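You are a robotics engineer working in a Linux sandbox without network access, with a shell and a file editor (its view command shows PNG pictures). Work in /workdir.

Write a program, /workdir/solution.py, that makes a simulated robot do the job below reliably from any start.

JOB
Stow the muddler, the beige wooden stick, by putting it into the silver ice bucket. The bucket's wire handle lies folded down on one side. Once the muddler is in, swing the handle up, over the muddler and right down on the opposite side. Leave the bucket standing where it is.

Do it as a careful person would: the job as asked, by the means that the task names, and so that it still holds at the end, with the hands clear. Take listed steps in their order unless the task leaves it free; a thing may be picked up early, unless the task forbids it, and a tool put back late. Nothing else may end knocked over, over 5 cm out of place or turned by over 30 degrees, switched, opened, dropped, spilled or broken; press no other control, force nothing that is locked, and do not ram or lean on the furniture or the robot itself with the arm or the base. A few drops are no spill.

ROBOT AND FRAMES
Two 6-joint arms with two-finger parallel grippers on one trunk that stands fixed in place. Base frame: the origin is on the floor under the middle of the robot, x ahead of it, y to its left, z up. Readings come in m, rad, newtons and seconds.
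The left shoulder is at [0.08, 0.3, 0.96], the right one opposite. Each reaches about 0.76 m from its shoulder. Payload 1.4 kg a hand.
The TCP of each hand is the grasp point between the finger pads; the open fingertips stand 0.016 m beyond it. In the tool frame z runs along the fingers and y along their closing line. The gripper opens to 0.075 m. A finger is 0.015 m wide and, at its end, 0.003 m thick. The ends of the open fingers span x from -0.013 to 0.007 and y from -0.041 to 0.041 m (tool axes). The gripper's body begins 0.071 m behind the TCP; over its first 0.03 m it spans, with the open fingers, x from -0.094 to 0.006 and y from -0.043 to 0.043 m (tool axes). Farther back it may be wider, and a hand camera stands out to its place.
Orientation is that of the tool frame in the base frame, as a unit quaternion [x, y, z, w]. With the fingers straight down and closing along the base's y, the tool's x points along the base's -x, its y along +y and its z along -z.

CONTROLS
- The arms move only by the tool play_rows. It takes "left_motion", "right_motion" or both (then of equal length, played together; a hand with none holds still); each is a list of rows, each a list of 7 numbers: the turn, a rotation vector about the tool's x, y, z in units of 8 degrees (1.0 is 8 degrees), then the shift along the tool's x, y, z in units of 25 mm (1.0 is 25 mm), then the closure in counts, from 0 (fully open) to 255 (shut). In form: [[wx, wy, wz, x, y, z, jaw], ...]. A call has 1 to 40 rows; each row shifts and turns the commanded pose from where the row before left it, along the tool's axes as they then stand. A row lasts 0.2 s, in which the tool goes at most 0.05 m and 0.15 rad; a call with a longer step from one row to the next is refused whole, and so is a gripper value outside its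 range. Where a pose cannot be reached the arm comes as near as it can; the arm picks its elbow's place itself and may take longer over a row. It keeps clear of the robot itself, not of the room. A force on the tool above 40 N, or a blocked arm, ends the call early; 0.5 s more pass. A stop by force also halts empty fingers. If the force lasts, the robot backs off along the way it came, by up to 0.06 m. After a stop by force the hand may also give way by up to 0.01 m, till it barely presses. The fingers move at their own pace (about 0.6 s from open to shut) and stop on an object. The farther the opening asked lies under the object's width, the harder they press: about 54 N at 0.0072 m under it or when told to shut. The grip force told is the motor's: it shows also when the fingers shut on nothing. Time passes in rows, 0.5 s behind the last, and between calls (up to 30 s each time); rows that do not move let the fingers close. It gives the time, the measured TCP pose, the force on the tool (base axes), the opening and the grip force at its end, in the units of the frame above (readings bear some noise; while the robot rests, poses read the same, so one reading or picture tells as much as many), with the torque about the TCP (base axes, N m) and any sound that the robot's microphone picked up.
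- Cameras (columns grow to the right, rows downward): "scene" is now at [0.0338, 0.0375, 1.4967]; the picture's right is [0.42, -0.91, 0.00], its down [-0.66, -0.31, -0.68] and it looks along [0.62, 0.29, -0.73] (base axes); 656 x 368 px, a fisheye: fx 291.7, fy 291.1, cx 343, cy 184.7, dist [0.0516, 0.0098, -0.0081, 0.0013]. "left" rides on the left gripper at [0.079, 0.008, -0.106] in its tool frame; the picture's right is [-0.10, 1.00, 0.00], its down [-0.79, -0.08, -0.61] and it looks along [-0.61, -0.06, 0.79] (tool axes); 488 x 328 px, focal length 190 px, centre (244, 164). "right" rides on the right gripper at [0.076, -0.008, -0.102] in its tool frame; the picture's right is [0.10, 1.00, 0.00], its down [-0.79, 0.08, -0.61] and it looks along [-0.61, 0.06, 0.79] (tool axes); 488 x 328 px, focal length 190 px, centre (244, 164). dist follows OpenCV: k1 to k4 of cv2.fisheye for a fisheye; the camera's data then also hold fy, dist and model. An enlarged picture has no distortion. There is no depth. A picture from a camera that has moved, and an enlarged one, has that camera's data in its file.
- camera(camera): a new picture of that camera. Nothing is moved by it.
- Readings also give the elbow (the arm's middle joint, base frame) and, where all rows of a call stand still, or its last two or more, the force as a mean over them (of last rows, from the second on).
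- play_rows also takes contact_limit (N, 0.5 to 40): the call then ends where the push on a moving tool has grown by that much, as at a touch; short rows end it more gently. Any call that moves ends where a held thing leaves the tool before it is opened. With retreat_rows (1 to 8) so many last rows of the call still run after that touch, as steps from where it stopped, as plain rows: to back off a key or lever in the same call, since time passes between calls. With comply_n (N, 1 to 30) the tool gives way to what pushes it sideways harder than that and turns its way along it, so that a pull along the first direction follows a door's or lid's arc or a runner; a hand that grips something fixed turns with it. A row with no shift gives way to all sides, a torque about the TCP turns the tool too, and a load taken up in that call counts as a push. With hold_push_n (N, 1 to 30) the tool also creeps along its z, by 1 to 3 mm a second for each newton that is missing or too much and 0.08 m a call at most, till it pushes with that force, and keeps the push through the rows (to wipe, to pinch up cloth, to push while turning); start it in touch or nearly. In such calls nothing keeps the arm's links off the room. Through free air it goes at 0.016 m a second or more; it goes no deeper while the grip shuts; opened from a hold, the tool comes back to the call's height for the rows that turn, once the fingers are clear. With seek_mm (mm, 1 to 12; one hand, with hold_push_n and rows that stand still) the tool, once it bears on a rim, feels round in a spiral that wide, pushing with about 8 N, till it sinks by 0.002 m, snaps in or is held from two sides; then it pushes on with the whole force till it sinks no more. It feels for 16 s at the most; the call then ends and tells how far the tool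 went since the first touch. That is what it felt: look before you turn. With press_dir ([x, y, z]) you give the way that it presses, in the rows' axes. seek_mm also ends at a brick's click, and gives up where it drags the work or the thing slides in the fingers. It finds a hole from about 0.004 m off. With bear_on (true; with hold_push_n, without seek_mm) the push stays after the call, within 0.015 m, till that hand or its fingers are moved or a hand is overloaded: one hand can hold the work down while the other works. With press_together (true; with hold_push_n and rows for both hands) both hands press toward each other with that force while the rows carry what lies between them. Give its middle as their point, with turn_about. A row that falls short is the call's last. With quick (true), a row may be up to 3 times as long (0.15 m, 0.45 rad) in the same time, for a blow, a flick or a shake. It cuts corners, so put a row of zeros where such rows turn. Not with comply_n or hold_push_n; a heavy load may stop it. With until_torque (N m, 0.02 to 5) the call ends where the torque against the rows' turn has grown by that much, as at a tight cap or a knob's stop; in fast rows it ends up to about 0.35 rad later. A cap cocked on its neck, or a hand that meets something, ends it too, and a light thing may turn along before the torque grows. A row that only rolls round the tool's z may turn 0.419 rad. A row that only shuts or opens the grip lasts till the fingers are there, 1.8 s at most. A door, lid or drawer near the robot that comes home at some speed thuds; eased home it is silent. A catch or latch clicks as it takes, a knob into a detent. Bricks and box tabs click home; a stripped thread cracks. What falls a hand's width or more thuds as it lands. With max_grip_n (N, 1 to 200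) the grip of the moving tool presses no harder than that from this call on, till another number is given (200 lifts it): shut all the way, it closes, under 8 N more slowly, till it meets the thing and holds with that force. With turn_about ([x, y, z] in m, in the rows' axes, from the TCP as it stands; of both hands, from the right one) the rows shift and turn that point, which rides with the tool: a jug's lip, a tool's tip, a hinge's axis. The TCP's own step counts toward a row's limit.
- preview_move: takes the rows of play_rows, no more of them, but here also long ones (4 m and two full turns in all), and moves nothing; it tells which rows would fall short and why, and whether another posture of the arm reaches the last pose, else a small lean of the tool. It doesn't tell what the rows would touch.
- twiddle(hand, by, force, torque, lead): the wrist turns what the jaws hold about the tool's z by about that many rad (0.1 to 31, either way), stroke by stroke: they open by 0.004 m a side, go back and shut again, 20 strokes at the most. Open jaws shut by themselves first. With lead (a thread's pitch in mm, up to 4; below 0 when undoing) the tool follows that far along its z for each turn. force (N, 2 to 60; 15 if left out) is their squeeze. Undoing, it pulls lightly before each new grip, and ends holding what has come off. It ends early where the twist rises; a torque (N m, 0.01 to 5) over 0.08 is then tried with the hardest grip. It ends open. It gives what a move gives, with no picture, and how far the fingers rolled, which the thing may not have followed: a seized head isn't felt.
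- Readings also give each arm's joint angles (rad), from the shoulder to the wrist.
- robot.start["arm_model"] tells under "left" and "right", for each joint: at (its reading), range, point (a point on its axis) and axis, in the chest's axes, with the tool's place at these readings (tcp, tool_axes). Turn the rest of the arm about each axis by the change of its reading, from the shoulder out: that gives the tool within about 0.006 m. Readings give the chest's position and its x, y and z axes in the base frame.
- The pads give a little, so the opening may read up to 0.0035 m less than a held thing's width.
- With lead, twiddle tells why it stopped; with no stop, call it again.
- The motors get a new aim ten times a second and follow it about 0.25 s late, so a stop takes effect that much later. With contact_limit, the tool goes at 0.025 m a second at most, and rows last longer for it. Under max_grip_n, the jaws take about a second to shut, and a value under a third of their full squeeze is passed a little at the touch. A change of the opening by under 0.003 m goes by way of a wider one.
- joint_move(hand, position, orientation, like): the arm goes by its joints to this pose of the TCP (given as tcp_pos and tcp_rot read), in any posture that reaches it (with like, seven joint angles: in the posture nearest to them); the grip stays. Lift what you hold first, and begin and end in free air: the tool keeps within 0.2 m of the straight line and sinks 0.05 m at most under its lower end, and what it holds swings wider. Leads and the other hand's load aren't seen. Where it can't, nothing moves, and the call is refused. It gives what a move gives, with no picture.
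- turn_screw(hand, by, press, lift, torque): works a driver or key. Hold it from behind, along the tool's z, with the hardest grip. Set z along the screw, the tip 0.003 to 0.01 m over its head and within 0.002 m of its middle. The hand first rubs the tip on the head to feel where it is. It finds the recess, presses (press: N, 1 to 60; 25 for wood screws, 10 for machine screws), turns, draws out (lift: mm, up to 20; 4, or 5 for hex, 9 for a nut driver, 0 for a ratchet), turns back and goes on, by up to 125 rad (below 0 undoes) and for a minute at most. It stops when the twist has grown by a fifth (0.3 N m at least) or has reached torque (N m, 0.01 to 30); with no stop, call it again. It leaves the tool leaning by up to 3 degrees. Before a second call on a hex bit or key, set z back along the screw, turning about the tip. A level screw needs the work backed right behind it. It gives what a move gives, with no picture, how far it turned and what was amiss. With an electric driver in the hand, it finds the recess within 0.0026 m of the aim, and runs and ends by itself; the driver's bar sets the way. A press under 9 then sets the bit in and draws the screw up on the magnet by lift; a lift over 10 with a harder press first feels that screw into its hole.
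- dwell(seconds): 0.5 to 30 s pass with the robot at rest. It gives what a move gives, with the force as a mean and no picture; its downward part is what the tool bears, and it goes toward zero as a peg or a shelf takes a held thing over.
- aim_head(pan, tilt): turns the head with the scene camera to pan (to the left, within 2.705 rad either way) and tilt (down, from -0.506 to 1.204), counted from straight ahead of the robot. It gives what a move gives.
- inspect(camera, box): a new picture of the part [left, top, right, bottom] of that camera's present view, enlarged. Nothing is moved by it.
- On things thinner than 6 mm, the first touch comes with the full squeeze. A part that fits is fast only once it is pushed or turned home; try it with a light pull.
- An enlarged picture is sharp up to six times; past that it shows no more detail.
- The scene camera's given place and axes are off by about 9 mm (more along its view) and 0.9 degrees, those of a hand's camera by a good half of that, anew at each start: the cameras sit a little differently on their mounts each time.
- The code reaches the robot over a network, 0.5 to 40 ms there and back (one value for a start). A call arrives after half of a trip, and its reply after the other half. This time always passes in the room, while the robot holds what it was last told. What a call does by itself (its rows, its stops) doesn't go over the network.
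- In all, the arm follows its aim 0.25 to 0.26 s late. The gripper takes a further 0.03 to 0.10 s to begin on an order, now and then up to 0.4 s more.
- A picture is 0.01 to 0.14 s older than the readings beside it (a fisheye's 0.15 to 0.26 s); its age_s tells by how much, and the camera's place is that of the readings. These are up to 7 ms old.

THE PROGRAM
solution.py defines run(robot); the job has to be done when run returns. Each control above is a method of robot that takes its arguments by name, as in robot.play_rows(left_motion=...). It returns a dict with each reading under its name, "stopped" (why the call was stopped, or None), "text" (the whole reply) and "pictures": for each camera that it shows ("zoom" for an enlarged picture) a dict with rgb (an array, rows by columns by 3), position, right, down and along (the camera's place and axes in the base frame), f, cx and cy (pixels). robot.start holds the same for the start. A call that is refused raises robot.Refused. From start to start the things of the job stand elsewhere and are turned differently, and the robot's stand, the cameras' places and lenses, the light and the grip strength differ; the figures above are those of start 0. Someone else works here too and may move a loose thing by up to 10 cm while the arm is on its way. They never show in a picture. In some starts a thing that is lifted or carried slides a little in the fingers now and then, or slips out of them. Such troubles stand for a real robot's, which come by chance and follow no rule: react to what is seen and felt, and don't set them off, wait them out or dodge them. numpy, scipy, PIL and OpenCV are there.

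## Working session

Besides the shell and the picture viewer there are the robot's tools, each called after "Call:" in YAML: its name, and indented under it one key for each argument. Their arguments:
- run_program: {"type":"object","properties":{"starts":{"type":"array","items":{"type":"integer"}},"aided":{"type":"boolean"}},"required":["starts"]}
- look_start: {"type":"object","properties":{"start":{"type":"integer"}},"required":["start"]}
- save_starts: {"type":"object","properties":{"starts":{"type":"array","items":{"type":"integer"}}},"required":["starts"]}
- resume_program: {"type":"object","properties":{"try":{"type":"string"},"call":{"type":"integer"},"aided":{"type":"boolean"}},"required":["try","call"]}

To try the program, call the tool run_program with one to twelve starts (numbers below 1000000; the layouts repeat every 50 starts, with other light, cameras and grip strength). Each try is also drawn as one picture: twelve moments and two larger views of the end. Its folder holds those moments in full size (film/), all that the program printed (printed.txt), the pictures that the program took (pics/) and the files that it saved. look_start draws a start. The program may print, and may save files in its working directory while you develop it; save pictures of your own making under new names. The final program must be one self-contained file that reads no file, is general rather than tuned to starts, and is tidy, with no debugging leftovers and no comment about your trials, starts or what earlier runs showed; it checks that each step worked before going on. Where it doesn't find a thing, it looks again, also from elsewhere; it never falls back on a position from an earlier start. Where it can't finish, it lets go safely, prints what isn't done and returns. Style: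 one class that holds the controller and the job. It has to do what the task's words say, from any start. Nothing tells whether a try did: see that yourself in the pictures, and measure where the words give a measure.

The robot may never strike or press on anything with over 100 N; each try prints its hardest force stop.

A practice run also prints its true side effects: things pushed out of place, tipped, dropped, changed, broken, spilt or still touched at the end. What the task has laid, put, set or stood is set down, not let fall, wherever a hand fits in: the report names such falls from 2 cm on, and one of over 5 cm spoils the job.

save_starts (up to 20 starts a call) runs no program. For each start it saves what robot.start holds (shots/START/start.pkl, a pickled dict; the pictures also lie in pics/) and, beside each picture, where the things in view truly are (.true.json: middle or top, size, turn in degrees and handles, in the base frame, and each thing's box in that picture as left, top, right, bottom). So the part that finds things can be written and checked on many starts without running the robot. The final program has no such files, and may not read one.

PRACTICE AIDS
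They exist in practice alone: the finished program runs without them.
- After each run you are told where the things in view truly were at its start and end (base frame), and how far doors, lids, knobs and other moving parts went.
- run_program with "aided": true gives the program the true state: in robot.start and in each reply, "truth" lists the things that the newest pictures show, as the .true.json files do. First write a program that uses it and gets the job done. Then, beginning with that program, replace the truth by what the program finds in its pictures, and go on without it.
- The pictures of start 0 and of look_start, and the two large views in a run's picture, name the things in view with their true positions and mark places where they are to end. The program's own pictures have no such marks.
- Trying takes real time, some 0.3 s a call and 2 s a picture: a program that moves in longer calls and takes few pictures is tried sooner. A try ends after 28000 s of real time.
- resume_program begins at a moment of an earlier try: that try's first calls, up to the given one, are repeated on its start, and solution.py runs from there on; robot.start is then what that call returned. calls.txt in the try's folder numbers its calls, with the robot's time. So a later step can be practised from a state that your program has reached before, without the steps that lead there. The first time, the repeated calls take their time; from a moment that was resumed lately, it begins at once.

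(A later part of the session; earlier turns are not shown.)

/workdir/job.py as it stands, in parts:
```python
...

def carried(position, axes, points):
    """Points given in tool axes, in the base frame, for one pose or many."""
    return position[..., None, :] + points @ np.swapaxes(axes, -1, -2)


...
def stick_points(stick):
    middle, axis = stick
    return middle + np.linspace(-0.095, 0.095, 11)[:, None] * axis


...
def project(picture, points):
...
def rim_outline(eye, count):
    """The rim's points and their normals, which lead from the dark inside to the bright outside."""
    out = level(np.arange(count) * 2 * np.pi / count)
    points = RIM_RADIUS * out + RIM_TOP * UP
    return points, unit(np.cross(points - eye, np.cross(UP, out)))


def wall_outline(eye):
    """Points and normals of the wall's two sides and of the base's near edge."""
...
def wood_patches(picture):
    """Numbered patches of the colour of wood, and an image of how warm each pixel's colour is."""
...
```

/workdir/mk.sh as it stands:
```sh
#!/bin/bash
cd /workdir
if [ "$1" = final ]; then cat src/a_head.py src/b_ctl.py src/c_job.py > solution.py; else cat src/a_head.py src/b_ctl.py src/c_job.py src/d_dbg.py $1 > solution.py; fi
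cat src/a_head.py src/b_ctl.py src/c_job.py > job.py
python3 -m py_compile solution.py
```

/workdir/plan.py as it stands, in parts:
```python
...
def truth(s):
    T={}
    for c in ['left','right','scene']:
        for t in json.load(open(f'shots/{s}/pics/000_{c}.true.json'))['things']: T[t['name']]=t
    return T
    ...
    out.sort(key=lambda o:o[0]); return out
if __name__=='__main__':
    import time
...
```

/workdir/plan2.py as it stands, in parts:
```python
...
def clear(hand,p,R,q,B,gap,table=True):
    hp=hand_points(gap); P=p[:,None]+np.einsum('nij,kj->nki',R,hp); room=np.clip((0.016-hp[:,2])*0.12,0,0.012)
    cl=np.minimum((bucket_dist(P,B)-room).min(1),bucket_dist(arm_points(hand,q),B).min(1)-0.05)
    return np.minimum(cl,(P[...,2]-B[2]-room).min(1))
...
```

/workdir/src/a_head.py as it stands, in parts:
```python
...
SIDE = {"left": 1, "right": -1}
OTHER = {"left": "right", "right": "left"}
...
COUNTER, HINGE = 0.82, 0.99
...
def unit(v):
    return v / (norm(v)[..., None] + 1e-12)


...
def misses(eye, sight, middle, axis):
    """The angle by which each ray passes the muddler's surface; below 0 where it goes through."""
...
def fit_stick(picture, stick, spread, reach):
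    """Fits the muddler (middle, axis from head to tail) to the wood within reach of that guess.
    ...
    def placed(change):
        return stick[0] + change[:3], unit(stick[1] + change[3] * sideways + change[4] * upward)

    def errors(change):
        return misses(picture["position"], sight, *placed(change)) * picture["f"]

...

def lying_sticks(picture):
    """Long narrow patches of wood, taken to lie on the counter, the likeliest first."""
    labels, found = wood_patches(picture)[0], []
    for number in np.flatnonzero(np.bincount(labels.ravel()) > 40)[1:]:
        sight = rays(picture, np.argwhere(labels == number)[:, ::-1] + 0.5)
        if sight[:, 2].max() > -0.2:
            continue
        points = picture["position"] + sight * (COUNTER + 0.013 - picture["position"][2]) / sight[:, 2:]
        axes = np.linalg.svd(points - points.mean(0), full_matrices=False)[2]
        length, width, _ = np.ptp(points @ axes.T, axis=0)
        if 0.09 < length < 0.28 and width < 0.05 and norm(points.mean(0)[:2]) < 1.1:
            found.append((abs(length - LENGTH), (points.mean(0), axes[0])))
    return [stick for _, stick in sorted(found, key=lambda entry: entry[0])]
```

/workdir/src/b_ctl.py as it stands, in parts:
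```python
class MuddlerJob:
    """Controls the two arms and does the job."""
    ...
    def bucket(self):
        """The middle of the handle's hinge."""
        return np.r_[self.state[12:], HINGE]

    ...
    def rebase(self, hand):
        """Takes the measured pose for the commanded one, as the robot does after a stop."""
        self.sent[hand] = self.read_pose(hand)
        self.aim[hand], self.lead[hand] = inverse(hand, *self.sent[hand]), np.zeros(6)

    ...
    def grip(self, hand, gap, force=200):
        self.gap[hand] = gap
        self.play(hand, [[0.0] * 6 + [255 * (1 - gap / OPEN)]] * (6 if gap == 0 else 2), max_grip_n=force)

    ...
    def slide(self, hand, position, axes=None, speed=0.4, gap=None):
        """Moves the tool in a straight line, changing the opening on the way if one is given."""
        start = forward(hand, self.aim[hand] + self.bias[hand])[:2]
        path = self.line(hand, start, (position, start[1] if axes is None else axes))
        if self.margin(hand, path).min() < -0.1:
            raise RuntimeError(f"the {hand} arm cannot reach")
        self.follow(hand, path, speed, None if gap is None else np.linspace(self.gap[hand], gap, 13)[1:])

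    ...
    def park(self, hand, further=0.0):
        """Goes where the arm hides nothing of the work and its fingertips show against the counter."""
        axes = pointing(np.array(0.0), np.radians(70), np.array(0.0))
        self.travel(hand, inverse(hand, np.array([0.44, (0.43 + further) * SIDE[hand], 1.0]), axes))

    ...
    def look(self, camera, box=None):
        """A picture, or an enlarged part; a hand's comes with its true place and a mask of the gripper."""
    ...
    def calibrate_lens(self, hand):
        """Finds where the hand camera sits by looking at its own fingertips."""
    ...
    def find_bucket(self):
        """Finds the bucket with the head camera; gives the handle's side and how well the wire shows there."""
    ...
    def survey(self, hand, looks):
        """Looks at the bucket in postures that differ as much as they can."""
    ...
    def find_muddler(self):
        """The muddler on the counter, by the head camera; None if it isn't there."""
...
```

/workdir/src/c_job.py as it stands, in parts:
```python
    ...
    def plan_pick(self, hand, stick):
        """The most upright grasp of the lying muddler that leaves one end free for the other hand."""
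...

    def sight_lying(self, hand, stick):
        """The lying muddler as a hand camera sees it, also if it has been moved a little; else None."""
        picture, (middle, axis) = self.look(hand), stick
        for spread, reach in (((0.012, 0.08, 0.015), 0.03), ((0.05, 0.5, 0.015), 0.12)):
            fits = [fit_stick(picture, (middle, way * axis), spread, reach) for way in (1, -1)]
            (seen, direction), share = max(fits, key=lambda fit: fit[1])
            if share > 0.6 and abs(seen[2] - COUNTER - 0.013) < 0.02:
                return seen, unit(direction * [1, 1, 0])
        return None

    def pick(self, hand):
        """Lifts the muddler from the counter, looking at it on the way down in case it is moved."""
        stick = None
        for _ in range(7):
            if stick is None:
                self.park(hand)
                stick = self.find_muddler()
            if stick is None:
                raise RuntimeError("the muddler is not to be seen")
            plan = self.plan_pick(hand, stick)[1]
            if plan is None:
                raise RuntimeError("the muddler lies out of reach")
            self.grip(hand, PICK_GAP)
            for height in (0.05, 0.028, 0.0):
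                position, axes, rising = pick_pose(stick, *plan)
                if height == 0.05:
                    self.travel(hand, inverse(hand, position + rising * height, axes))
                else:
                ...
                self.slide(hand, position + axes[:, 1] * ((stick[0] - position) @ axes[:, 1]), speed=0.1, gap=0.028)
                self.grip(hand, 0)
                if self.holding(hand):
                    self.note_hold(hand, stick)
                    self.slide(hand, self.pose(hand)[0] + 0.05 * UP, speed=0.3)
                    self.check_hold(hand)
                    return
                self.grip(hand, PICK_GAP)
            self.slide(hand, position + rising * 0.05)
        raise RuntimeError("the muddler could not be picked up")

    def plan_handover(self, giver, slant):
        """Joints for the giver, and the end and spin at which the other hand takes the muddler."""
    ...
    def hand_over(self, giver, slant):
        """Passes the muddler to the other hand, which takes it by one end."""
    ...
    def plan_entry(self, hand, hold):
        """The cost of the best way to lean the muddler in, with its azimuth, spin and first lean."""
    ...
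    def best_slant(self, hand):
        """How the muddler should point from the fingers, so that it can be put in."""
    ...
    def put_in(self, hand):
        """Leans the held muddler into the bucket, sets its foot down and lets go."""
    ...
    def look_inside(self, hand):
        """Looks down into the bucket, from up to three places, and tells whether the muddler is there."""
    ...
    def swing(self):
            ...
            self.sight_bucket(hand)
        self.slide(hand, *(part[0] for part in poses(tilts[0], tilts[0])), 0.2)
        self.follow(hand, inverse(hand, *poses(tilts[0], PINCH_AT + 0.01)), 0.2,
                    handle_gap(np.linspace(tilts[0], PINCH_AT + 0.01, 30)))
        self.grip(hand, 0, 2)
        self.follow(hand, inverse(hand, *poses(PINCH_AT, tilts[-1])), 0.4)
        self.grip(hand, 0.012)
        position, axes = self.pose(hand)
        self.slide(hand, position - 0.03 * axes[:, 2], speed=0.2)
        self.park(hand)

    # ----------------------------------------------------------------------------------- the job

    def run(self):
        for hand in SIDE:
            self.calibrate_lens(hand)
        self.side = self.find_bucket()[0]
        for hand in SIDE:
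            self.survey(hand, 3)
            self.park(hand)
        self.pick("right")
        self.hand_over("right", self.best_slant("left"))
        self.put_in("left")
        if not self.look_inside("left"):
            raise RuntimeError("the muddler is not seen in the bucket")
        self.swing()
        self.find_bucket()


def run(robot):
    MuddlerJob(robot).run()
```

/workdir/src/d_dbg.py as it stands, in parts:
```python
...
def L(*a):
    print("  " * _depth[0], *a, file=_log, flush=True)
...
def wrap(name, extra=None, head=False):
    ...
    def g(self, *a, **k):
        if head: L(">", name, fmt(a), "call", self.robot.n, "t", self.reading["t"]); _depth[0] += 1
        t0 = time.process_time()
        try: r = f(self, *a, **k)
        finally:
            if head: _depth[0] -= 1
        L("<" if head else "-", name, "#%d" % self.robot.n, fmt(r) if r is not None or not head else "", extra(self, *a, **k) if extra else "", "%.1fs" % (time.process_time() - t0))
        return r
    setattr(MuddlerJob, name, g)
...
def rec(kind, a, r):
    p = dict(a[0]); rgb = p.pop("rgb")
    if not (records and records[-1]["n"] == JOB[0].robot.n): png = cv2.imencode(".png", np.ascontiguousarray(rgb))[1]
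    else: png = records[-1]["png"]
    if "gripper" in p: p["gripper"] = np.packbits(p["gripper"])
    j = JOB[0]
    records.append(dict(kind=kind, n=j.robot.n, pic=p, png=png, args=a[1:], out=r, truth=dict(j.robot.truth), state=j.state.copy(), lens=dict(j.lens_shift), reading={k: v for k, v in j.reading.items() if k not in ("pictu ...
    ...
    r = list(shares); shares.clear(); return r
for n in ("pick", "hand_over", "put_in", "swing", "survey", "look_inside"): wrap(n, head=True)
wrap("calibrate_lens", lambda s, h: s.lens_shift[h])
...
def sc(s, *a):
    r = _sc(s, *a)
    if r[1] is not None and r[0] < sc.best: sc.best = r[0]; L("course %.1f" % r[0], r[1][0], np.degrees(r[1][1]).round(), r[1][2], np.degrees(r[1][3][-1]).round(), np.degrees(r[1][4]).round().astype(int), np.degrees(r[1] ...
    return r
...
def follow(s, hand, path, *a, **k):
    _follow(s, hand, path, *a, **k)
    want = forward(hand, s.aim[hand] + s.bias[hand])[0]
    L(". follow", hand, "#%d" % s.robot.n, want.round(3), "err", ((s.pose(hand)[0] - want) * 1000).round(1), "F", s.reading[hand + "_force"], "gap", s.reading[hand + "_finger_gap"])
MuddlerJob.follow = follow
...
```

```bash
cd /workdir && sed -n '/> pick/,/< pick/p' runs/018_start1/log.txt | grep -v "grip" | cut -c1-200; cat > rec.py <<'EOF'
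from job import *
import pickle,glob,sys
from PIL import Image,ImageDraw
np.set_printoptions(precision=4,suppress=True,linewidth=200)
def load(d):
    R=pickle.load(open(d+'/rec.pkl','rb'))
    for r in R:
        p=r['pic']; p['rgb']=cv2.imdecode(r['png'],1)
        if 'gripper' in p: h,w=p['rgb'].shape[:2]; p['gripper']=np.unpackbits(p['gripper'])[:h*w].reshape(h,w).astype(bool)
        r['dir']=d
    return R
def draw(r,out=None):
    p=r['pic']; im=p['rgb'].copy(); out=out or r['out']
    def put(pts,c):
        for u in project(p,pts):
            if np.all(np.abs(u)<3000): cv2.circle(im,tuple(u.astype(int)),1,c,-1)
    if r['kind']=='stick':
        lab=wood_patches(p)[0]>0; e=lab&~ndimage.binary_erosion(lab); im[e]=(0,255,0)
        put(stick_points(r['args'][0]),(0,0,255)); put(stick_points(out[0]),(255,0,0))
    else:
        c=r['args'][0]+out[0][:3]; T=Rotation.from_rotvec(out[0][3:]).as_matrix(); eye=(p['position']-c)@T
        put(c+rim_outline(eye,60)[0]@T.T,(255,0,0)); put(c+wall_outline(eye)[0]@T.T,(0,255,0))
    if 'gripper' in p: g=p['gripper']; im[g&~ndimage.binary_erosion(g)]=(0,255,255)
    cv2.putText(im,'%s #%d %.2f'%(r['dir'].split('/')[-1],r['n'],out[-1]),(3,14),0,0.5,(255,0,255),1)
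    return im
def sheet(ims,cols,w=488,name='o.png'):
    ims=[cv2.resize(i,(w,int(i.shape[0]*w/i.shape[1])),interpolation=cv2.INTER_AREA) for i in ims]; h=max(i.shape[0] for i in ims)
    W=np.zeros((h*((len(ims)+cols-1)//cols),w*cols,3),np.uint8)
    for k,i in enumerate(ims): W[k//cols*h:k//cols*h+i.shape[0],k%cols*w:k%cols*w+w]=i
    Image.fromarray(W).save(name)
if __name__=='__main__':
    ims=[]
    for a in sys.argv[1:]:
        d,ns=a.split(':'); R=load('runs/'+d)
        for n in ns.split(','): ims.append(draw(max([r for r in R if r['n']==int(n)],key=lambda r:r['out'][-1])))
    sheet(ims,3)
EOF
python3 rec.py 018_start1:33,41,49,57,65 018_start0:31
```

```text
 > pick (right) call 26 t 80.3
   . follow right #27 [ 0.44 -0.43  1.  ] err [-1.3 -0.4 -3.3] F [3.6, -0.5, 1.5] gap 0.0749
   - find_muddler #30 ([ 0.6083 -0.1222  0.833 ], [-0.9965  0.0836 -0.    ]) ('true', ([0.594, -0.121, 0.834], -5.0, 0), [0.96, 0.57]) 0.3s
   - plan_pick #30 (0.2867, (-1, -0.0200, -0.9599, 0.0000))  0.0s
   . follow right #32 [ 0.588 -0.121  0.884] err [0.3 0.7 0.1] F [-5.6, -3.0, -0.5] gap 0.0483
   - sight_lying #33 None ('true', ([0.598, -0.171, 0.833], -7.0, 90), [0.0, 0.0, 0.41, 0.25]) 0.2s
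   . follow right #34 [ 0.588 -0.121  0.884] err [0.2 0.7 0.2] F [-5.4, -2.6, -0.8] gap 0.0483
   . follow right #35 [ 0.44 -0.43  1.  ] err [ 0.6 -0.5 -3.2] F [2.5, -0.4, 0.4] gap 0.0483
   - find_muddler #38 ([ 0.613  -0.1746  0.833 ], [-0.9957  0.0931 -0.    ]) ('true', ([0.598, -0.171, 0.833], -7.0, 90), [0.98, 0.59]) 0.2s
   - plan_pick #38 (0.2521, (-1, -0.0200, -1.0472, 0.0000))  0.0s
   . follow right #40 [ 0.593 -0.173  0.884] err [1.1 0.6 2.8] F [-9.2, -3.2, -1.6] gap 0.0483
   - sight_lying #41 None ('true', ([0.598, -0.171, 0.833], -7.0, 90), [0.35, 0.52, 0.38, 0.52]) 0.2s
   . follow right #42 [ 0.593 -0.173  0.884] err [1.1 0.7 2.9] F [-5.4, -2.7, 0.3] gap 0.0483
   . follow right #43 [ 0.44 -0.43  1.  ] err [ 1.  -0.4 -4.2] F [3.9, -1.5, 1.3] gap 0.0483
   - find_muddler #46 ([ 0.6129 -0.1745  0.833 ], [-0.9957  0.093  -0.    ]) ('true', ([0.598, -0.171, 0.833], -7.0, 90), [0.97, 0.61]) 0.2s
   - plan_pick #46 (0.2517, (-1, -0.0200, -1.0472, 0.0000))  0.0s
   . follow right #48 [ 0.593 -0.173  0.884] err [ 0.4 -0.4  2.8] F [-10.7, -3.0, -0.9] gap 0.0483
   - sight_lying #49 None ('true', ([0.598, -0.171, 0.833], -7.0, 90), [0.23, 0.5, 0.22, 0.51]) 0.2s
   . follow right #50 [ 0.593 -0.173  0.884] err [ 0.5 -0.3  2.9] F [-6.1, -2.3, -0.3] gap 0.0483
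   . follow right #51 [ 0.44 -0.43  1.  ] err [-2.6  0.8 -4.8] F [0.0, 0.9, -1.2] gap 0.0483
   - find_muddler #54 ([ 0.6133 -0.1747  0.833 ], [-0.9957  0.0926 -0.    ]) ('true', ([0.598, -0.171, 0.833], -7.0, 90), [0.97, 0.61]) 0.2s
   - plan_pick #54 (0.2529, (-1, -0.0200, -1.0472, 0.0000))  0.0s
   . follow right #56 [ 0.593 -0.173  0.884] err [3.8 0.6 3.7] F [0.7, -0.3, 1.1] gap 0.0483
   - sight_lying #57 None ('true', ([0.598, -0.171, 0.833], -7.0, 90), [0.36, 0.22, 0.39, 0.22]) 0.2s
   . follow right #58 [ 0.593 -0.173  0.884] err [3.7 0.7 3.7] F [0.1, -0.6, 1.1] gap 0.0483
   . follow right #59 [ 0.44 -0.43  1.  ] err [-1.6  0.3 -4.7] F [3.5, -0.6, 1.5] gap 0.0483
   - find_muddler #62 ([ 0.6129 -0.1745  0.833 ], [-0.9957  0.0931 -0.    ]) ('true', ([0.598, -0.171, 0.833], -7.0, 90), [0.97, 0.59]) 0.2s
   - plan_pick #62 (0.2518, (-1, -0.0200, -1.0472, 0.0000))  0.0s
   . follow right #64 [ 0.593 -0.173  0.884] err [-0.2 -0.8  1. ] F [-6.1, -2.8, -1.0] gap 0.0483
   - sight_lying #65 None ('true', ([0.598, -0.171, 0.833], -7.0, 90), [0.36, 0.48, 0.39, 0.47]) 0.2s
   . follow right #66 [ 0.593 -0.173  0.884] err [-0.1 -0.7  1.1] F [-6.1, -3.4, -0.8] gap 0.0483
   . follow right #67 [ 0.44 -0.43  1.  ] err [ 0.2  0.2 -3.1] F [6.1, -1.0, 2.5] gap 0.0483
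   - find_muddler #70 ([ 0.613  -0.1746  0.833 ], [-0.9957  0.0929 -0.    ]) ('true', ([0.598, -0.171, 0.833], -7.0, 90), [0.96, 0.6]) 0.2s
   - plan_pick #70 (0.2521, (-1, -0.0200, -1.0472, 0.0000))  0.0s
   . follow right #72 [ 0.593 -0.173  0.884] err [ 0.7 -0.4  1.2] F [-8.7, -3.6, -1.3] gap 0.0483
   - sight_lying #73 None ('true', ([0.598, -0.171, 0.833], -7.0, 90), [0.36, 0.51, 0.34, 0.21]) 0.2s
   . follow right #74 [ 0.593 -0.173  0.884] err [ 0.7 -0.3  1.3] F [-3.7, -1.7, 0.2] gap 0.0483
   . follow right #75 [ 0.44 -0.43  1.  ] err [ 0.5 -1.3 -4.4] F [0.2, 1.6, -1.2] gap 0.0483
   - find_muddler #78 ([ 0.6131 -0.1746  0.833 ], [-0.9957  0.0927 -0.    ]) ('true', ([0.598, -0.171, 0.833], -7.0, 90), [0.97, 0.62]) 0.2s
   - plan_pick #78 (0.2523, (-1, -0.0200, -1.0472, 0.0000))  0.0s
   . follow right #80 [ 0.593 -0.173  0.884] err [-0.4 -0.5  0.1] F [-6.7, -1.9, -1.1] gap 0.0483
   - sight_lying #81 ([ 0.6041 -0.1592  0.8288], [-0.9974  0.0726 -0.    ]) ('true', ([0.598, -0.171, 0.833], -7.0, 90), [0.98, 0.59]) 0.1s
   . follow right #82 [ 0.584 -0.158  0.858] err [-1.5 -1.7 -3.7] F [4.8, 1.7, 0.0] gap 0.0483
   - sight_lying #83 ([ 0.593  -0.1586  0.8327], [-0.9974  0.0723 -0.    ]) ('true', ([0.598, -0.171, 0.833], -7.0, 90), [0.97, 0.46]) 0.1s
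   . follow right #84 [ 0.573 -0.157  0.834] err [ 3.7 -0.7  4.8] F [2.9, 1.2, 2.5] gap 0.0483
   - sight_lying #85 ([ 0.5941 -0.1586  0.8318], [-0.9974  0.0721 -0.    ]) ('true', ([0.598, -0.171, 0.833], -7.0, 90), [0.89, 0.46]) 0.2s
   . follow right #86 [ 0.573 -0.157  0.834] err [ 3.5 -0.8  4.8] F [0.5, 0.3, 0.6] gap 0.0281
   . follow right #88 [ 0.577 -0.157  0.888] err [ -4.1  -4.1 -11.6] F [0.9, 0.9, -2.8] gap 0.0172
   - sight_stick #89 ([ 0.5895 -0.1628  0.8699], [-0.9963  0.0762  0.0386]) ('true', ([0.592, -0.172, 0.869], -6.0, 91), [0.83]) 0.1s
   - check_hold #89 None ([-0.0115  0.0001  0.0143], [ 0.8561  0.0012 -0.5168]) 0.1s
 < pick #89   4.0s
```

View /workdir/o.png

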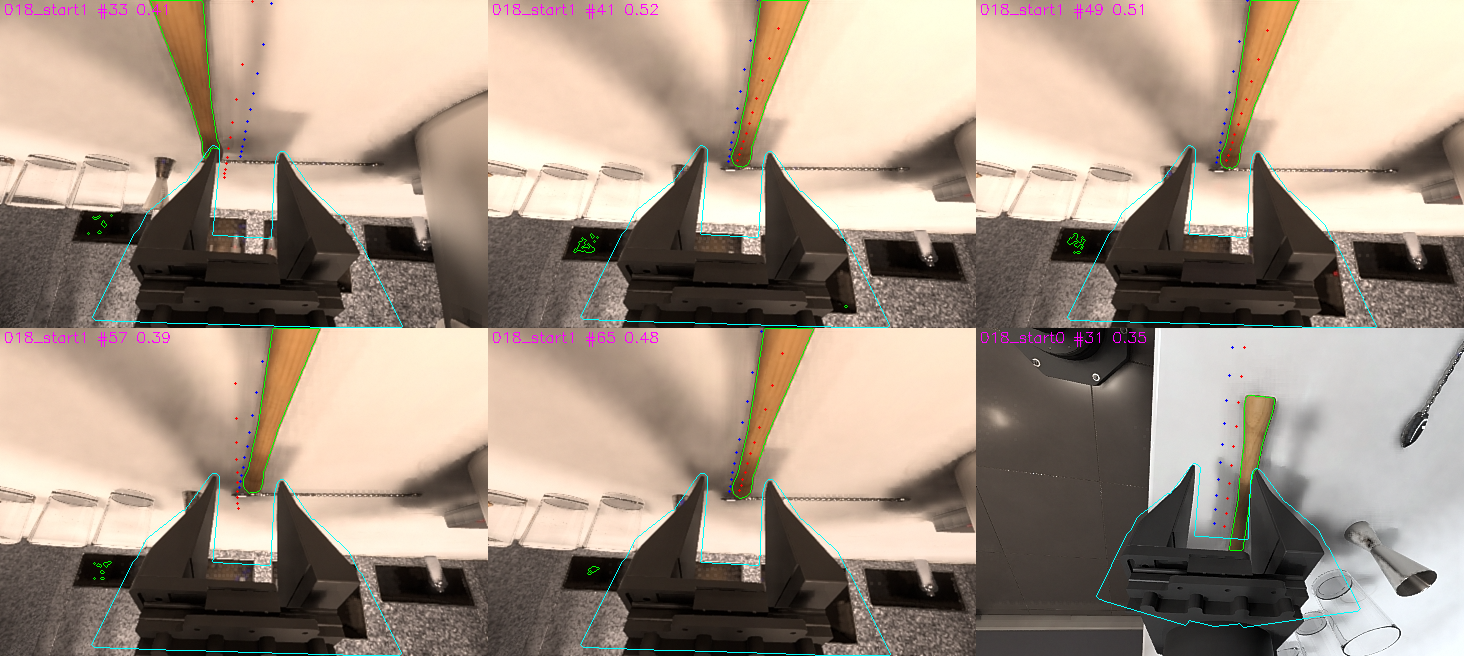

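```bash
cd /workdir && python3 - <<'EOF'
s=open('src/a_head.py').read()
old=s[s.index('    def errors(change):\n        return misses'):s.index('def lying_sticks')]
new='''    def off_axis(change):
        middle, axis = placed(change)
        return sight @ unit(np.cross(middle - picture["position"], axis)) * picture["f"]

    def off_surface(change):
        return misses(picture["position"], sight, *placed(change)) * picture["f"]

    change, prior = np.zeros(5), 1 / np.array([spread[0]] * 3 + list(spread[1:]))**2
    for number, width in enumerate(np.geomspace(0.25 * picture["f"], 1, 18)):
        errors = off_axis if number < 3 else off_surface
        error = errors(change)
        slopes = np.stack([(errors(change + h) - error) / h.sum() for h in np.diag([3e-4] * 3 + [3e-3] * 2)], 1)
        weights = 1 / ((1 + (error / width)**2) * max(0.3 * width, 2))**2
        change -= np.linalg.solve(slopes.T @ (slopes * weights[:, None]) + np.diag(prior),
                                  slopes.T @ (weights * error) + prior * change)
    return placed(change), float(np.mean(np.abs(off_surface(change)) < 1))


'''
s=s.replace(old,new)
open('src/a_head.py','w').write(s)
s=open('src/c_job.py').read()
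old=s[s.index('    def sight_lying'):s.index('    def pick(')]
new='''    def sight_lying(self, hand, stick):
        """The lying muddler as a hand camera sees it, if it is near the guess; else None."""
        picture = self.look(hand)
        fits = [fit_stick(picture, (stick[0], way * stick[1]), (0.015, 0.1, 0.015), 0.04) for way in (1, -1)]
        (middle, axis), share = max(fits, key=lambda fit: fit[1])
        return (middle, unit(axis * [1, 1, 0])) if share > 0.6 and abs(middle[2] - COUNTER - 0.013) < 0.02 else None

'''
s=s.replace(old,new)
open('src/c_job.py','w').write(s)
EOF
./mk.sh; cat > t.py <<'EOF'
from rec import *
for d in ('018_start1','018_start0','017_start1'):
    R=load('runs/'+d); seen=set()
    for r in R:
        if r['kind']!='stick' or r['args'][1][0]==0.05: continue
        a=list(r['args'])
        if a[1][2]==0.015: a[1]=(0.015,0.1,0.015); a[2]=0.04
        o=fit_stick(r['pic'],*a)
        print(d[-6:],r['n'],'%.2f %.2f'%(r['out'][1],o[1]),((o[0][0]-r['out'][0][0])*1000).round().astype(int),end=' | ')
    print()
EOF
python3 t.py | sed 's/start. //g'
```

```text
30 0.96 0.97 [0 0 0] | 30 0.57 0.58 [ 1  0 -2] | 33 0.00 1.00 [ -8 -38  -3] | 33 0.00 0.98 [-22 -37   0] | 38 0.98 0.98 [0 0 0] | 38 0.59 0.60 [ 1  0 -2] | 41 0.35 0.98 [-10  19 -10] | 41 0.52 0.86 [-38   2  10] | 46 0.97 0.97 [0 0 0] | 46 0.61 0.60 [0 0 0] | 49 0.23 0.99 [-8 12  3] | 49 0.50 0.50 [-4  0  2] | 54 0.97 0.97 [0 0 0] | 54 0.61 0.61 [0 0 0] | 57 0.36 0.99 [-13  19 -11] | 57 0.22 0.86 [-37  12  16] | 62 0.97 0.97 [0 0 0] | 62 0.59 0.60 [ 1  0 -2] | 65 0.36 0.99 [-9 19 -7] | 65 0.48 0.86 [-35   2   7] | 70 0.96 0.96 [0 0 0] | 70 0.60 0.60 [ 1  0 -1] | 73 0.36 0.98 [-9 18 -6] | 73 0.51 0.87 [-37   2   9] | 78 0.97 0.97 [0 0 0] | 78 0.62 0.63 [0 0 0] | 81 0.98 0.98 [-1  0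  0] | 81 0.59 0.59 [0 0 0] | 83 0.97 0.97 [0 0 0] | 83 0.46 0.46 [0 0 0] | 85 0.89 0.89 [0 0 0] | 85 0.46 0.47 [1 0 0] | 89 0.83 0.84 [0 0 0] | 92 0.84 0.84 [0 0 0] | 96 0.92 0.92 [0 0 0] | 98 0.92 0.92 [0 0 0] | 100 0.92 0.92 [0 0 0] | 106 0.99 0.99 [0 0 0] | 109 0.94 0.95 [0 0 0] | 112 0.97 0.97 [0 0 0] | 
28 0.67 0.67 [0 0 0] | 28 0.97 0.97 [0 0 0] | 31 0.35 0.82 [ 28 -48 -11] | 31 0.34 0.66 [17 -9  9] | 36 0.66 0.66 [0 0 0] | 36 0.97 0.97 [0 0 0] | 39 0.96 0.96 [0 0 0] | 39 0.61 0.61 [0 0 0] | 41 0.98 0.98 [0 0 0] | 41 0.61 0.61 [0 0 0] | 43 1.00 1.00 [0 0 0] | 43 0.63 0.63 [0 0 0] | 47 0.92 0.92 [0 0 0] | 51 0.95 0.95 [0 0 0] | 55 0.83 0.83 [0 0 0] | 57 0.79 0.79 [0 0 0] | 59 0.80 0.80 [0 0 0] | 65 0.95 0.95 [0 0 0] | 68 0.89 0.89 [0 0 0] | 71 0.95 0.95 [0 0 0] | 
30 0.96 0.96 [0 0 0] | 30 0.57 0.60 [ 1  0 -2] | 33 0.98 0.98 [-5  0  1] | 33 0.74 0.84 [-9  0  2] | 35 0.92 0.96 [-3  0  1] | 35 0.47 0.48 [ 3  0 -1] | 37 0.85 0.87 [0 0 0] | 37 0.37 0.33 [ 1  0 -1] | 41 0.85 0.86 [0 0 0] | 44 0.71 0.03 [-3  4 10] | 47 0.87 0.87 [0 0 0] | 49 0.85 0.85 [0 0 0] | 51 0.85 0.85 [0 0 0] | 56 0.99 0.99 [0 0 0] | 59 0.98 0.98 [0 0 0] | 62 0.96 0.96 [0 0 0] | 
```

```bash
cd /workdir && python3 - <<'EOF'
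s=open('src/a_head.py').read()
old=s[s.index('    change, prior = np.zeros(5), 1 / np.array'):s.index('def lying_sticks')]
new='''    prior, fits = 1 / np.array([spread[0]] * 3 + list(spread[1:]))**2, []
    for centring_steps in (0, 3):
        change = np.zeros(5)
        for number, width in enumerate(np.geomspace(0.2 * picture["f"], 1, 18)):
            errors = off_axis if number < centring_steps else off_surface
            error = errors(change)
            slopes = np.stack([(errors(change + h) - error) / h.sum() for h in np.diag([3e-4] * 3 + [3e-3] * 2)], 1)
            weights = 1 / ((1 + (error / width)**2) * max(0.3 * width, 2))**2
            change -= np.linalg.solve(slopes.T @ (slopes * weights[:, None]) + np.diag(prior),
                                      slopes.T @ (weights * error) + prior * change)
        fits.append((placed(change), float(np.mean(np.abs(off_surface(change)) < 1))))
    return max(fits, key=lambda fit: fit[1])


'''
s=s.replace(old,new)
open('src/a_head.py','w').write(s)

s=open('src/c_job.py').read()
old=s[s.index('    # ----------------------------------------------------------------------------------- the job'):]
new='''    # ----------------------------------------------------------------------------------- the job

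    def draw_back(self):
        """Parks the hands that hold nothing."""
        for hand in SIDE:
            if hand not in self.held:
                self.grip(hand, max(self.reading[hand + "_finger_gap"] + 0.006, 0.012) if self.gap[hand] == 0 else self.gap[hand])
                self.park(hand)

    def get_bearings(self):
        for hand in SIDE:
            self.calibrate_lens(hand)
        self.side = self.find_bucket()[0]
        for hand in SIDE:
            self.survey(hand, 3)
            self.park(hand)

    def stow(self):
        """Takes the muddler, from wherever it now is, and puts it in the bucket."""
        if not self.held:
            self.draw_back()
            stick = self.find_muddler()
            if stick is None:
                if self.look_inside("left"):
                    return
                raise RuntimeError("the muddler is not to be seen")
            self.pick(min(SIDE, key=lambda hand: self.plan_pick(hand, stick)[0] + 6 * (hand == "left")), stick)
        for _ in range(3):
            (hand,) = self.held
            if self.plan_entry(hand, self.held[hand])[0] < 8:
                break
            self.hand_over(hand, self.best_slant(OTHER[hand]))
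        (hand,) = self.held
        self.put_in(hand)
        if not self.look_inside(hand):
            raise RuntimeError("the muddler is not seen in the bucket")

    def fold_over(self):
        """Swings the handle until it lies on the other side."""
        self.swing()
        self.draw_back()
        side, agreement = self.find_bucket()
        if agreement < 0.6 or np.cos(side - self.side) > -0.8:
            raise RuntimeError("the handle does not lie on the other side")

    def attempt(self, step, tries):
        for remaining in reversed(range(tries)):
            try:
                return step()
            except (RuntimeError, self.robot.Refused):
                if remaining == 0:
                    raise
                for hand in SIDE:
                    self.rebase(hand)
                self.draw_back()

    def run(self):
        self.attempt(self.get_bearings, 2)
        self.attempt(self.stow, 6)
        self.attempt(self.fold_over, 4)


def run(robot):
    MuddlerJob(robot).run()
'''
s=s.replace(old,new)
s=s.replace('''    def pick(self, hand):
        """Lifts the muddler from the counter, looking at it on the way down in case it is moved."""
        stick = None
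        for _ in range(7):
            if stick is None:
                self.park(hand)
                stick = self.find_muddler()
            if stick is None:
                raise RuntimeError("the muddler is not to be seen")
            plan''','''    def pick(self, hand, stick):
        """Lifts the muddler from the counter, looking at it on the way down in case it is moved."""
        for _ in range(3):
            plan''')
s=s.replace('''            self.slide(hand, position + rising * 0.05)
        raise''','''            self.slide(hand, position + rising * 0.05)
            if stick is None:
                break
        raise''')
s=s.replace('''speed=0.2)
        self.park(hand)
''','''speed=0.2)
''')
open('src/c_job.py','w').write(s)
s=open('src/d_dbg.py').read()
s=s.replace('''    L(". follow", hand,''','''    if IN and s.robot.start.get("truth"):
        s.robot.camera(camera=hand); t, h = s.robot.truth["ice bucket"], s.robot.truth["ice bucket handle"]; L("  TRUE", t["centre"], t["yaw"], t["tilt"], h["now"])
    L(". follow", hand,''')
s=s.replace('''def run(robot):''','''IN = []
_swing = MuddlerJob.swing
def swing(s, *a):
    IN.append(1); sc.best = np.inf
    try: return _swing(s, *a)
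    finally: IN.clear()
MuddlerJob.swing = swing
def run(robot):''')
s=s.replace('''        try: r = f(self, *a, **k)
        finally:''','''        try: r = f(self, *a, **k)
        except Exception as e:
            if name in ("stow", "fold_over", "get_bearings", "draw_back"): L("EXC", name, repr(e), traceback.extract_tb(e.__traceback__)[-1].lineno)
            raise
        finally:''')
s=s.replace('"swing", "survey"','"swing", "stow", "fold_over", "get_bearings", "draw_back", "survey"')
open('src/d_dbg.py','w').write(s)
EOF
./mk.sh
```

```text
(no output)
```

Call:
run_program:
  starts: [2,3,4,5,6,7]
  aided: true

```text
start 2: the program ran to its end; ended at 260 s after 125 calls; force stops 0; side effects: none; picture: runs/019_start2/film.png
truly, at the start (base frame, m): muddler middle [0.56, -0.212, 0.834], turned -131.0 degrees; ice bucket middle [0.495, 0.022, 0.915], turned 168.0 degrees; ice bucket handle middle [0.509, 0.084, 0.987], turned to 93.0 degrees (shut 93.0, open -93.0); jigger middle [0.68, -0.285, 0.864], turned -90.0 degrees; garnish dish middle [0.695, 0.28, 0.835], turned -88.0 degrees; tumbler middle [0.695, -0.4, 0.866], turned -90.0 degrees; ice cube middle [0.537, 0.013, 0.836], turned -5.0 degrees; top tool unit drawer middle [0.63, -0.172, 0.692], slid to 0.0 (shut 0.0, open 0.475); shot glass middle [0.685, 0.48, 0.85], turned -90.0 degrees; bar spoon middle [0.687, -0.04, 0.824], turned -88.0 degrees; tumbler middle [0.707, -0.52, 0.866], turned -90.0 degrees; shot glass middle [0.685, 0.56, 0.85], turned -90.0 degrees; second tool unit drawer middle [0.63, -0.172, 0.557], slid to 0.0 (shut 0.0, open 0.475)
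truly, at the end (base frame, m): muddler middle [0.488, 0.037, 0.914], turned -47.0 degrees; ice bucket middle [0.493, 0.016, 0.915], turned 165.0 degrees; ice bucket handle middle [0.478, -0.046, 0.987], turned to -93.0 degrees (shut 93.0, open -93.0); shot glass middle [0.685, 0.48, 0.85], turned -90.0 degrees; tumbler middle [0.695, -0.4, 0.866], turned -90.0 degrees; jigger middle [0.68, -0.285, 0.864], turned -90.0 degrees; tumbler middle [0.707, -0.52, 0.866], turned -90.0 degrees; shot glass middle [0.685, 0.56, 0.85], turned -90.0 degrees; cocktail cherry middle [0.679, 0.248, 0.833], turned 60.0 degrees; garnish dish middle [0.695, 0.28, 0.835], turned -88.0 degrees; tumbler middle [0.695, -0.64, 0.866], turned -90.0 degrees; cocktail cherry middle [0.711, 0.214, 0.833], turned 110.0 degrees
truly, parts that move: ice bucket handle turns from 93 (shut) to -93 (open) degrees: 93 at the start, -93 to 93 on the way, -93 at the end; top tool unit drawer slides from 0 (shut) to 475 (open) mm: 0 at the start, 0 to 0 on the way, 0 at the end; second tool unit drawer slides from 0 (shut) to 475 (open) mm: 0 at the start, 0 to 0 on the way, 0 at the end; third tool unit drawer slides from 0 (shut) to 475 (open) mm: 0 at the start, 0 to 0 on the way, 0 at the end

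start 3: the program ran to its end; ended at 268 s after 123 calls; force stops 0; side effects: none; picture: runs/019_start3/film.png
truly, at the start (base frame, m): muddler middle [0.612, -0.294, 0.834], turned 143.0 degrees; ice bucket middle [0.585, 0.082, 0.915], turned -31.0 degrees; ice bucket handle middle [0.551, 0.028, 0.987], turned to 93.0 degrees (shut 93.0, open -93.0); jigger middle [0.78, -0.285, 0.864], turned -90.0 degrees; garnish dish middle [0.795, 0.28, 0.835], turned -88.0 degrees; top tool unit drawer middle [0.73, -0.172, 0.692], slid to 0.0 (shut 0.0, open 0.475); bar spoon middle [0.755, -0.086, 0.824], turned -88.0 degrees; tumbler middle [0.795, -0.4, 0.866], turned -90.0 degrees; cocktail cherry middle [0.811, 0.35, 0.833], turned -90.0 degrees; shot glass middle [0.785, 0.48, 0.85], turned -90.0 degrees
truly, at the end (base frame, m): muddler middle [0.564, 0.089, 0.917], turned -10.0 degrees; ice bucket middle [0.587, 0.083, 0.915], turned -32.0 degrees; ice bucket handle middle [0.62, 0.138, 0.987], turned to -93.0 degrees (shut 93.0, open -93.0); shot glass middle [0.785, 0.48, 0.85], turned -90.0 degrees; tumbler middle [0.795, -0.4, 0.866], turned -90.0 degrees; cocktail cherry middle [0.779, 0.316, 0.833], turned -40.0 degrees; shot glass middle [0.785, 0.56, 0.85], turned -90.0 degrees; jigger middle [0.78, -0.285, 0.864], turned -90.0 degrees; tumbler middle [0.807, -0.52, 0.866], turned -90.0 degrees; cocktail cherry middle [0.811, 0.35, 0.833], turned -90.0 degrees; cocktail cherry middle [0.779, 0.248, 0.833], turned 60.0 degrees; garnish dish middle [0.795, 0.28, 0.835], turned -88.0 degrees; cocktail cherry middle [0.811, 0.282, 0.833], turned 10.0 degrees; tumbler middle [0.795, -0.64, 0.866], turned -90.0 degrees
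truly, parts that move: ice bucket handle turns from 93 (shut) to -93 (open) degrees: 93 at the start, -93 to 93 on the way, -93 at the end; top tool unit drawer slides from 0 (shut) to 475 (open) mm: 0 at the start, 0 to 0 on the way, 0 at the end; second tool unit drawer slides from 0 (shut) to 475 (open) mm: 0 at the start, 0 to 0 on the way, 0 at the end; third tool unit drawer slides from 0 (shut) to 475 (open) mm: 0 at the start, 0 to 0 on the way, 0 at the end

start 4: the program ran to its end; ended at 247 s after 104 calls; force stops 0; side effects: muddler was let fall 4 cm into its place; picture: runs/019_start4/film.png
truly, at the start (base frame, m): muddler middle [0.553, -0.268, 0.834], turned -47.0 degrees; ice bucket middle [0.57, 0.088, 0.915], turned -90.0 degrees; ice bucket handle middle [0.506, 0.089, 0.987], turned to 93.0 degrees (shut 93.0, open -93.0); jigger middle [0.78, -0.235, 0.864], turned -90.0 degrees; garnish dish middle [0.795, 0.33, 0.835], turned -88.0 degrees; tumbler middle [0.795, -0.35, 0.866], turned -90.0 degrees; top tool unit drawer middle [0.73, -0.122, 0.692], slid to 0.0 (shut 0.0, open 0.475); bar spoon middle [0.755, -0.052, 0.824], turned -88.0 degrees; tumbler middle [0.807, -0.47, 0.866], turned -90.0 degrees
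truly, at the end (base frame, m): muddler middle [0.573, 0.083, 0.901], turned -173.0 degrees; ice bucket middle [0.576, 0.088, 0.915], turned -89.0 degrees; ice bucket handle middle [0.64, 0.09, 0.987], turned to -93.0 degrees (shut 93.0, open -93.0); ice cube middle [0.609, 0.118, 0.836], turned 33.0 degrees; shot glass middle [0.785, 0.53, 0.85], turned -90.0 degrees; ice cube middle [0.577, 0.088, 0.836], turned -82.0 degrees; cocktail cherry middle [0.779, 0.298, 0.833], turned 60.0 degrees; tumbler middle [0.795, -0.35, 0.866], turned -90.0 degrees; tumbler middle [0.807, -0.47, 0.866], turned -90.0 degrees; garnish dish middle [0.795, 0.33, 0.835], turned -88.0 degrees; cocktail cherry middle [0.811, 0.332, 0.833], turned 10.0 degrees; tumbler middle [0.795, -0.59, 0.866], turned -90.0 degrees; shot glass middle [0.785, 0.61, 0.85], turned -90.0 degrees; jigger middle [0.78, -0.235, 0.864], turned -90.0 degrees; ice cube middle [0.578, 0.045, 0.836], turned -82.0 degrees; ice cube middle [0.611, 0.054, 0.836], turned -20.0 degrees
truly, parts that move: ice bucket handle turns from 93 (shut) to -93 (open) degrees: 93 at the start, -93 to 93 on the way, -93 at the end; top tool unit drawer slides from 0 (shut) to 475 (open) mm: 0 at the start, 0 to 0 on the way, 0 at the end; second tool unit drawer slides from 0 (shut) to 475 (open) mm: 0 at the start, 0 to 0 on the way, 0 at the end

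start 5: the program ran to its end; ended at 278 s after 113 calls; force stops 0; side effects: none; picture: runs/019_start5/film.png
truly, at the start (base frame, m): muddler middle [0.569, -0.284, 0.834], turned -140.0 degrees; ice bucket middle [0.572, 0.001, 0.915], turned -87.0 degrees; ice bucket handle middle [0.508, -0.001, 0.987], turned to 93.0 degrees (shut 93.0, open -93.0); jigger middle [0.78, -0.335, 0.864], turned -90.0 degrees; top tool unit drawer middle [0.73, -0.222, 0.692], slid to 0.0 (shut 0.0, open 0.475); garnish dish middle [0.795, 0.23, 0.835], turned -88.0 degrees; shot glass middle [0.785, 0.43, 0.85], turned -90.0 degrees; tumbler middle [0.795, -0.45, 0.866], turned -90.0 degrees; bar spoon middle [0.787, -0.09, 0.824], turned -88.0 degrees; shot glass middle [0.785, 0.51, 0.85], turned -90.0 degrees
truly, at the end (base frame, m): muddler middle [0.575, 0.003, 0.903], turned -12.0 degrees; ice bucket middle [0.581, 0.0, 0.915], turned -94.0 degrees; ice bucket handle middle [0.644, -0.004, 0.987], turned to -93.0 degrees (shut 93.0, open -93.0); shot glass middle [0.785, 0.43, 0.85], turned -90.0 degrees; shot glass middle [0.785, 0.51, 0.85], turned -90.0 degrees; tumbler middle [0.795, -0.45, 0.866], turned -90.0 degrees; jigger middle [0.78, -0.335, 0.864], turned -90.0 degrees; tumbler middle [0.807, -0.57, 0.866], turned -90.0 degrees; garnish dish middle [0.795, 0.23, 0.835], turned -88.0 degrees; cocktail cherry middle [0.779, 0.198, 0.833], turned 60.0 degrees; cocktail cherry middle [0.811, 0.232, 0.833], turned 10.0 degrees
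truly, parts that move: ice bucket handle turns from 93 (shut) to -93 (open) degrees: 93 at the start, -93 to 93 on the way, -93 at the end; top tool unit drawer slides from 0 (shut) to 475 (open) mm: 0 at the start, 0 to 0 on the way, 0 at the end; second tool unit drawer slides from 0 (shut) to 475 (open) mm: 0 at the start, 0 to 0 on the way, 0 at the end

start 6: the program ran to its end; ended at 256 s after 109 calls; force stops 0; side effects: none; picture: runs/019_start6/film.png
truly, at the start (base frame, m): muddler middle [0.561, -0.221, 0.834], turned 124.0 degrees; ice bucket middle [0.578, 0.186, 0.915], turned -41.0 degrees; ice bucket handle middle [0.535, 0.139, 0.987], turned to 93.0 degrees (shut 93.0, open -93.0); jigger middle [0.78, -0.285, 0.864], turned -90.0 degrees; garnish dish middle [0.795, 0.28, 0.835], turned -88.0 degrees; top tool unit drawer middle [0.73, -0.172, 0.692], slid to 0.0 (shut 0.0, open 0.475); tumbler middle [0.795, -0.4, 0.866], turned -90.0 degrees; shot glass middle [0.785, 0.48, 0.85], turned -90.0 degrees
truly, at the end (base frame, m): muddler middle [0.579, 0.195, 0.904], turned -12.0 degrees; ice bucket middle [0.584, 0.191, 0.915], turned -41.0 degrees; ice bucket handle middle [0.625, 0.24, 0.987], turned to -93.0 degrees (shut 93.0, open -93.0); ice cube middle [0.592, 0.232, 0.836], turned 86.0 degrees; ice cube middle [0.622, 0.213, 0.836], turned 23.0 degrees; ice cube middle [0.613, 0.158, 0.836], turned -32.0 degrees; shot glass middle [0.785, 0.48, 0.85], turned -90.0 degrees; tumbler middle [0.795, -0.4, 0.866], turned -90.0 degrees; jigger middle [0.78, -0.285, 0.864], turned -90.0 degrees; shot glass middle [0.785, 0.56, 0.85], turned -90.0 degrees; tumbler middle [0.807, -0.52, 0.866], turned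 -90.0 degrees; garnish dish middle [0.795, 0.28, 0.835], turned -88.0 degrees; cocktail cherry middle [0.811, 0.282, 0.833], turned 10.0 degrees; tumbler middle [0.795, -0.64, 0.866], turned -90.0 degrees
truly, parts that move: ice bucket handle turns from 93 (shut) to -93 (open) degrees: 93 at the start, -93 to 93 on the way, -93 at the end; top tool unit drawer slides from 0 (shut) to 475 (open) mm: 0 at the start, 0 to 0 on the way, 0 at the end; second tool unit drawer slides from 0 (shut) to 475 (open) mm: 0 at the start, 0 to 0 on the way, 0 at the end

start 7: the program ran to its end; ended at 303 s after 126 calls; force stops 0; side effects: none; picture: runs/019_start7/film.png
truly, at the start (base frame, m): muddler middle [0.634, -0.367, 0.834], turned -145.0 degrees; ice bucket middle [0.579, -0.057, 0.915], turned -156.0 degrees; ice bucket handle middle [0.554, 0.002, 0.987], turned to 93.0 degrees (shut 93.0, open -93.0); jigger middle [0.78, -0.335, 0.864], turned -90.0 degrees; bar spoon middle [0.755, -0.142, 0.824], turned -88.0 degrees; top tool unit drawer middle [0.73, -0.222, 0.692], slid to 0.0 (shut 0.0, open 0.475); garnish dish middle [0.795, 0.23, 0.835], turned -88.0 degrees; shot glass middle [0.785, 0.43, 0.85], turned -90.0 degrees; tumbler middle [0.795, -0.45, 0.866], turned -90.0 degrees; shot glass middle [0.785, 0.51, 0.85], turned -90.0 degrees
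truly, at the end (base frame, m): muddler middle [0.571, -0.063, 0.905], turned -66.0 degrees; ice bucket middle [0.581, -0.063, 0.915], turned -155.0 degrees; ice bucket handle middle [0.609, -0.12, 0.987], turned to -93.0 degrees (shut 93.0, open -93.0); jigger middle [0.78, -0.335, 0.864], turned -90.0 degrees; shot glass middle [0.785, 0.43, 0.85], turned -90.0 degrees; tumbler middle [0.795, -0.45, 0.866], turned -90.0 degrees; shot glass middle [0.785, 0.51, 0.85], turned -90.0 degrees; ice cube middle [0.63, -0.098, 0.836], turned -28.0 degrees; tumbler middle [0.807, -0.57, 0.866], turned -90.0 degrees; bar spoon middle [0.755, -0.142, 0.824], turned -88.0 degrees; garnish dish middle [0.795, 0.23, 0.835], turned -88.0 degrees; round tray middle [0.665, 0.78, 0.832], turned -90.0 degrees
truly, parts that move: ice bucket handle turns from 93 (shut) to -93 (open) degrees: 93 at the start, -93 to 93 on the way, -93 at the end; top tool unit drawer slides from 0 (shut) to 475 (open) mm: 0 at the start, 0 to 0 on the way, 0 at the end; second tool unit drawer slides from 0 (shut) to 475 (open) mm: 0 at the start, 0 to 0 on the way, 0 at the end; third tool unit drawer slides from 0 (shut) to 475 (open) mm: 0 at the start, 0 to 0 on the way, 0 at the end
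```

```bash
cd /workdir && cat > brief.py <<'EOF'
import sys,glob,re
for d in sorted(glob.glob('runs/%s_start*'%sys.argv[1]),key=lambda x:int(x.split('start')[1])):
    T=open(d+'/log.txt').read().split('\n'); print('==',d[5:],[l for l in T if 'END' in l])
    for l in T:
        if re.search('EXC|!!|Error|sight_bucket #\d+ False|sight_\w+ #\d+ None',l): print('  ',l.strip()[:170])
    c=[l for l in T if 'course' in l]
    if c and len(sys.argv)>2:
        print('  ',c[-1].strip()[:40],re.findall(r'side (-?\d+)',[l for l in T if 'side' in l][-1]))
        tr=[re.sub(r', 0.91\d\]','',l.split('TRUE')[1]).replace('[','').replace('0.','').replace('.0','').replace(',','') for l in T if 'TRUE' in l]; print('  ','|'.join(t for i,t in enumerate(tr) if i==0 or i>2))
EOF
python3 -W ignore brief.py 019 1
```

```text
== 019_start2 [' END t 259.6 calls 125']
   !! 40 play_rows stopped in row 14 (right hand): the held thing left the tool; the commanded pose is now the measured one []
   EXC stow RuntimeError('the muddler slipped out of the fingers') 583
   course 2.8 left 15.0 -1 -68.0 [  40   40 ['77']
    495 022 169 0 93| 495 022 169 0 93| 495 022 169 0 93| 495 018 169 0 55.9| 494 016 165 0 -65.7| 493 016 165 0 -93
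== 019_start3 [' END t 268.0 calls 123']
   - sight_lying #34 None ('true', ([0.646, -0.245, 0.834], 133.0, 36), [0.0, 0.0]) 0.1s
   EXC stow RuntimeError('the muddler could not be picked up') 864
   course 3.8 left -15.0 1 -68.0 [  30   30 ['-122']
    585 082 -31 0 93| 585 082 -31 0 93| 585 082 -31 0 93| 585 082 -31 0 53.2| 587 083 -32 0 -65.6| 587 083 -32 0 -93
== 019_start4 [' END t 246.6 calls 104']
   course 1.8 left 0.0 1 -68.0 [  40   40   ['-178']
    57 088 -90 0 93| 57 088 -90 0 93| 57 088 -90 0 93| 575 088 -90 0 55.5| 574 088 -90 0 -65.7| 576 088 -89 0 -93
== 019_start5 [' END t 278.0 calls 113']
   course 1.9 left 0.0 1 -68.0 [  40   40   ['179']
    572 001 -87 0 93| 572 001 -87 0 93| 572 001 -87 0 93| 575 001 -88 0 54.6| 58 0 -94 0 -61.3| 581 0 -94 0 -93
== 019_start6 [' END t 255.3 calls 109']
   course 2.4 left -15.0 1 -68.0 [  30   30 ['-132']
    578 186 -41 0 93| 578 186 -41 0 93| 578 186 -41 0 93| 583 189 -41 0 56.3| 583 189 -41 0 -64.4| 584 191 -41 0 -93
== 019_start7 [' END t 302.8 calls 126']
   - sight_lying #38 None ('true', ([0.599, -0.281, 0.832], -160.0, 108), [0.0, 0.0]) 0.0s
   EXC stow RuntimeError('the muddler could not be picked up') 864
   course 2.1 left 0.0 -1 -68.0 [  30   30  ['116']
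    579 -057 -156 0 93| 579 -057 -156 0 93| 579 -057 -156 0 93| 582 -063 -156 0 58.8| 581 -063 -155 0 -59.3| 581 -063 -155 0 -93
```

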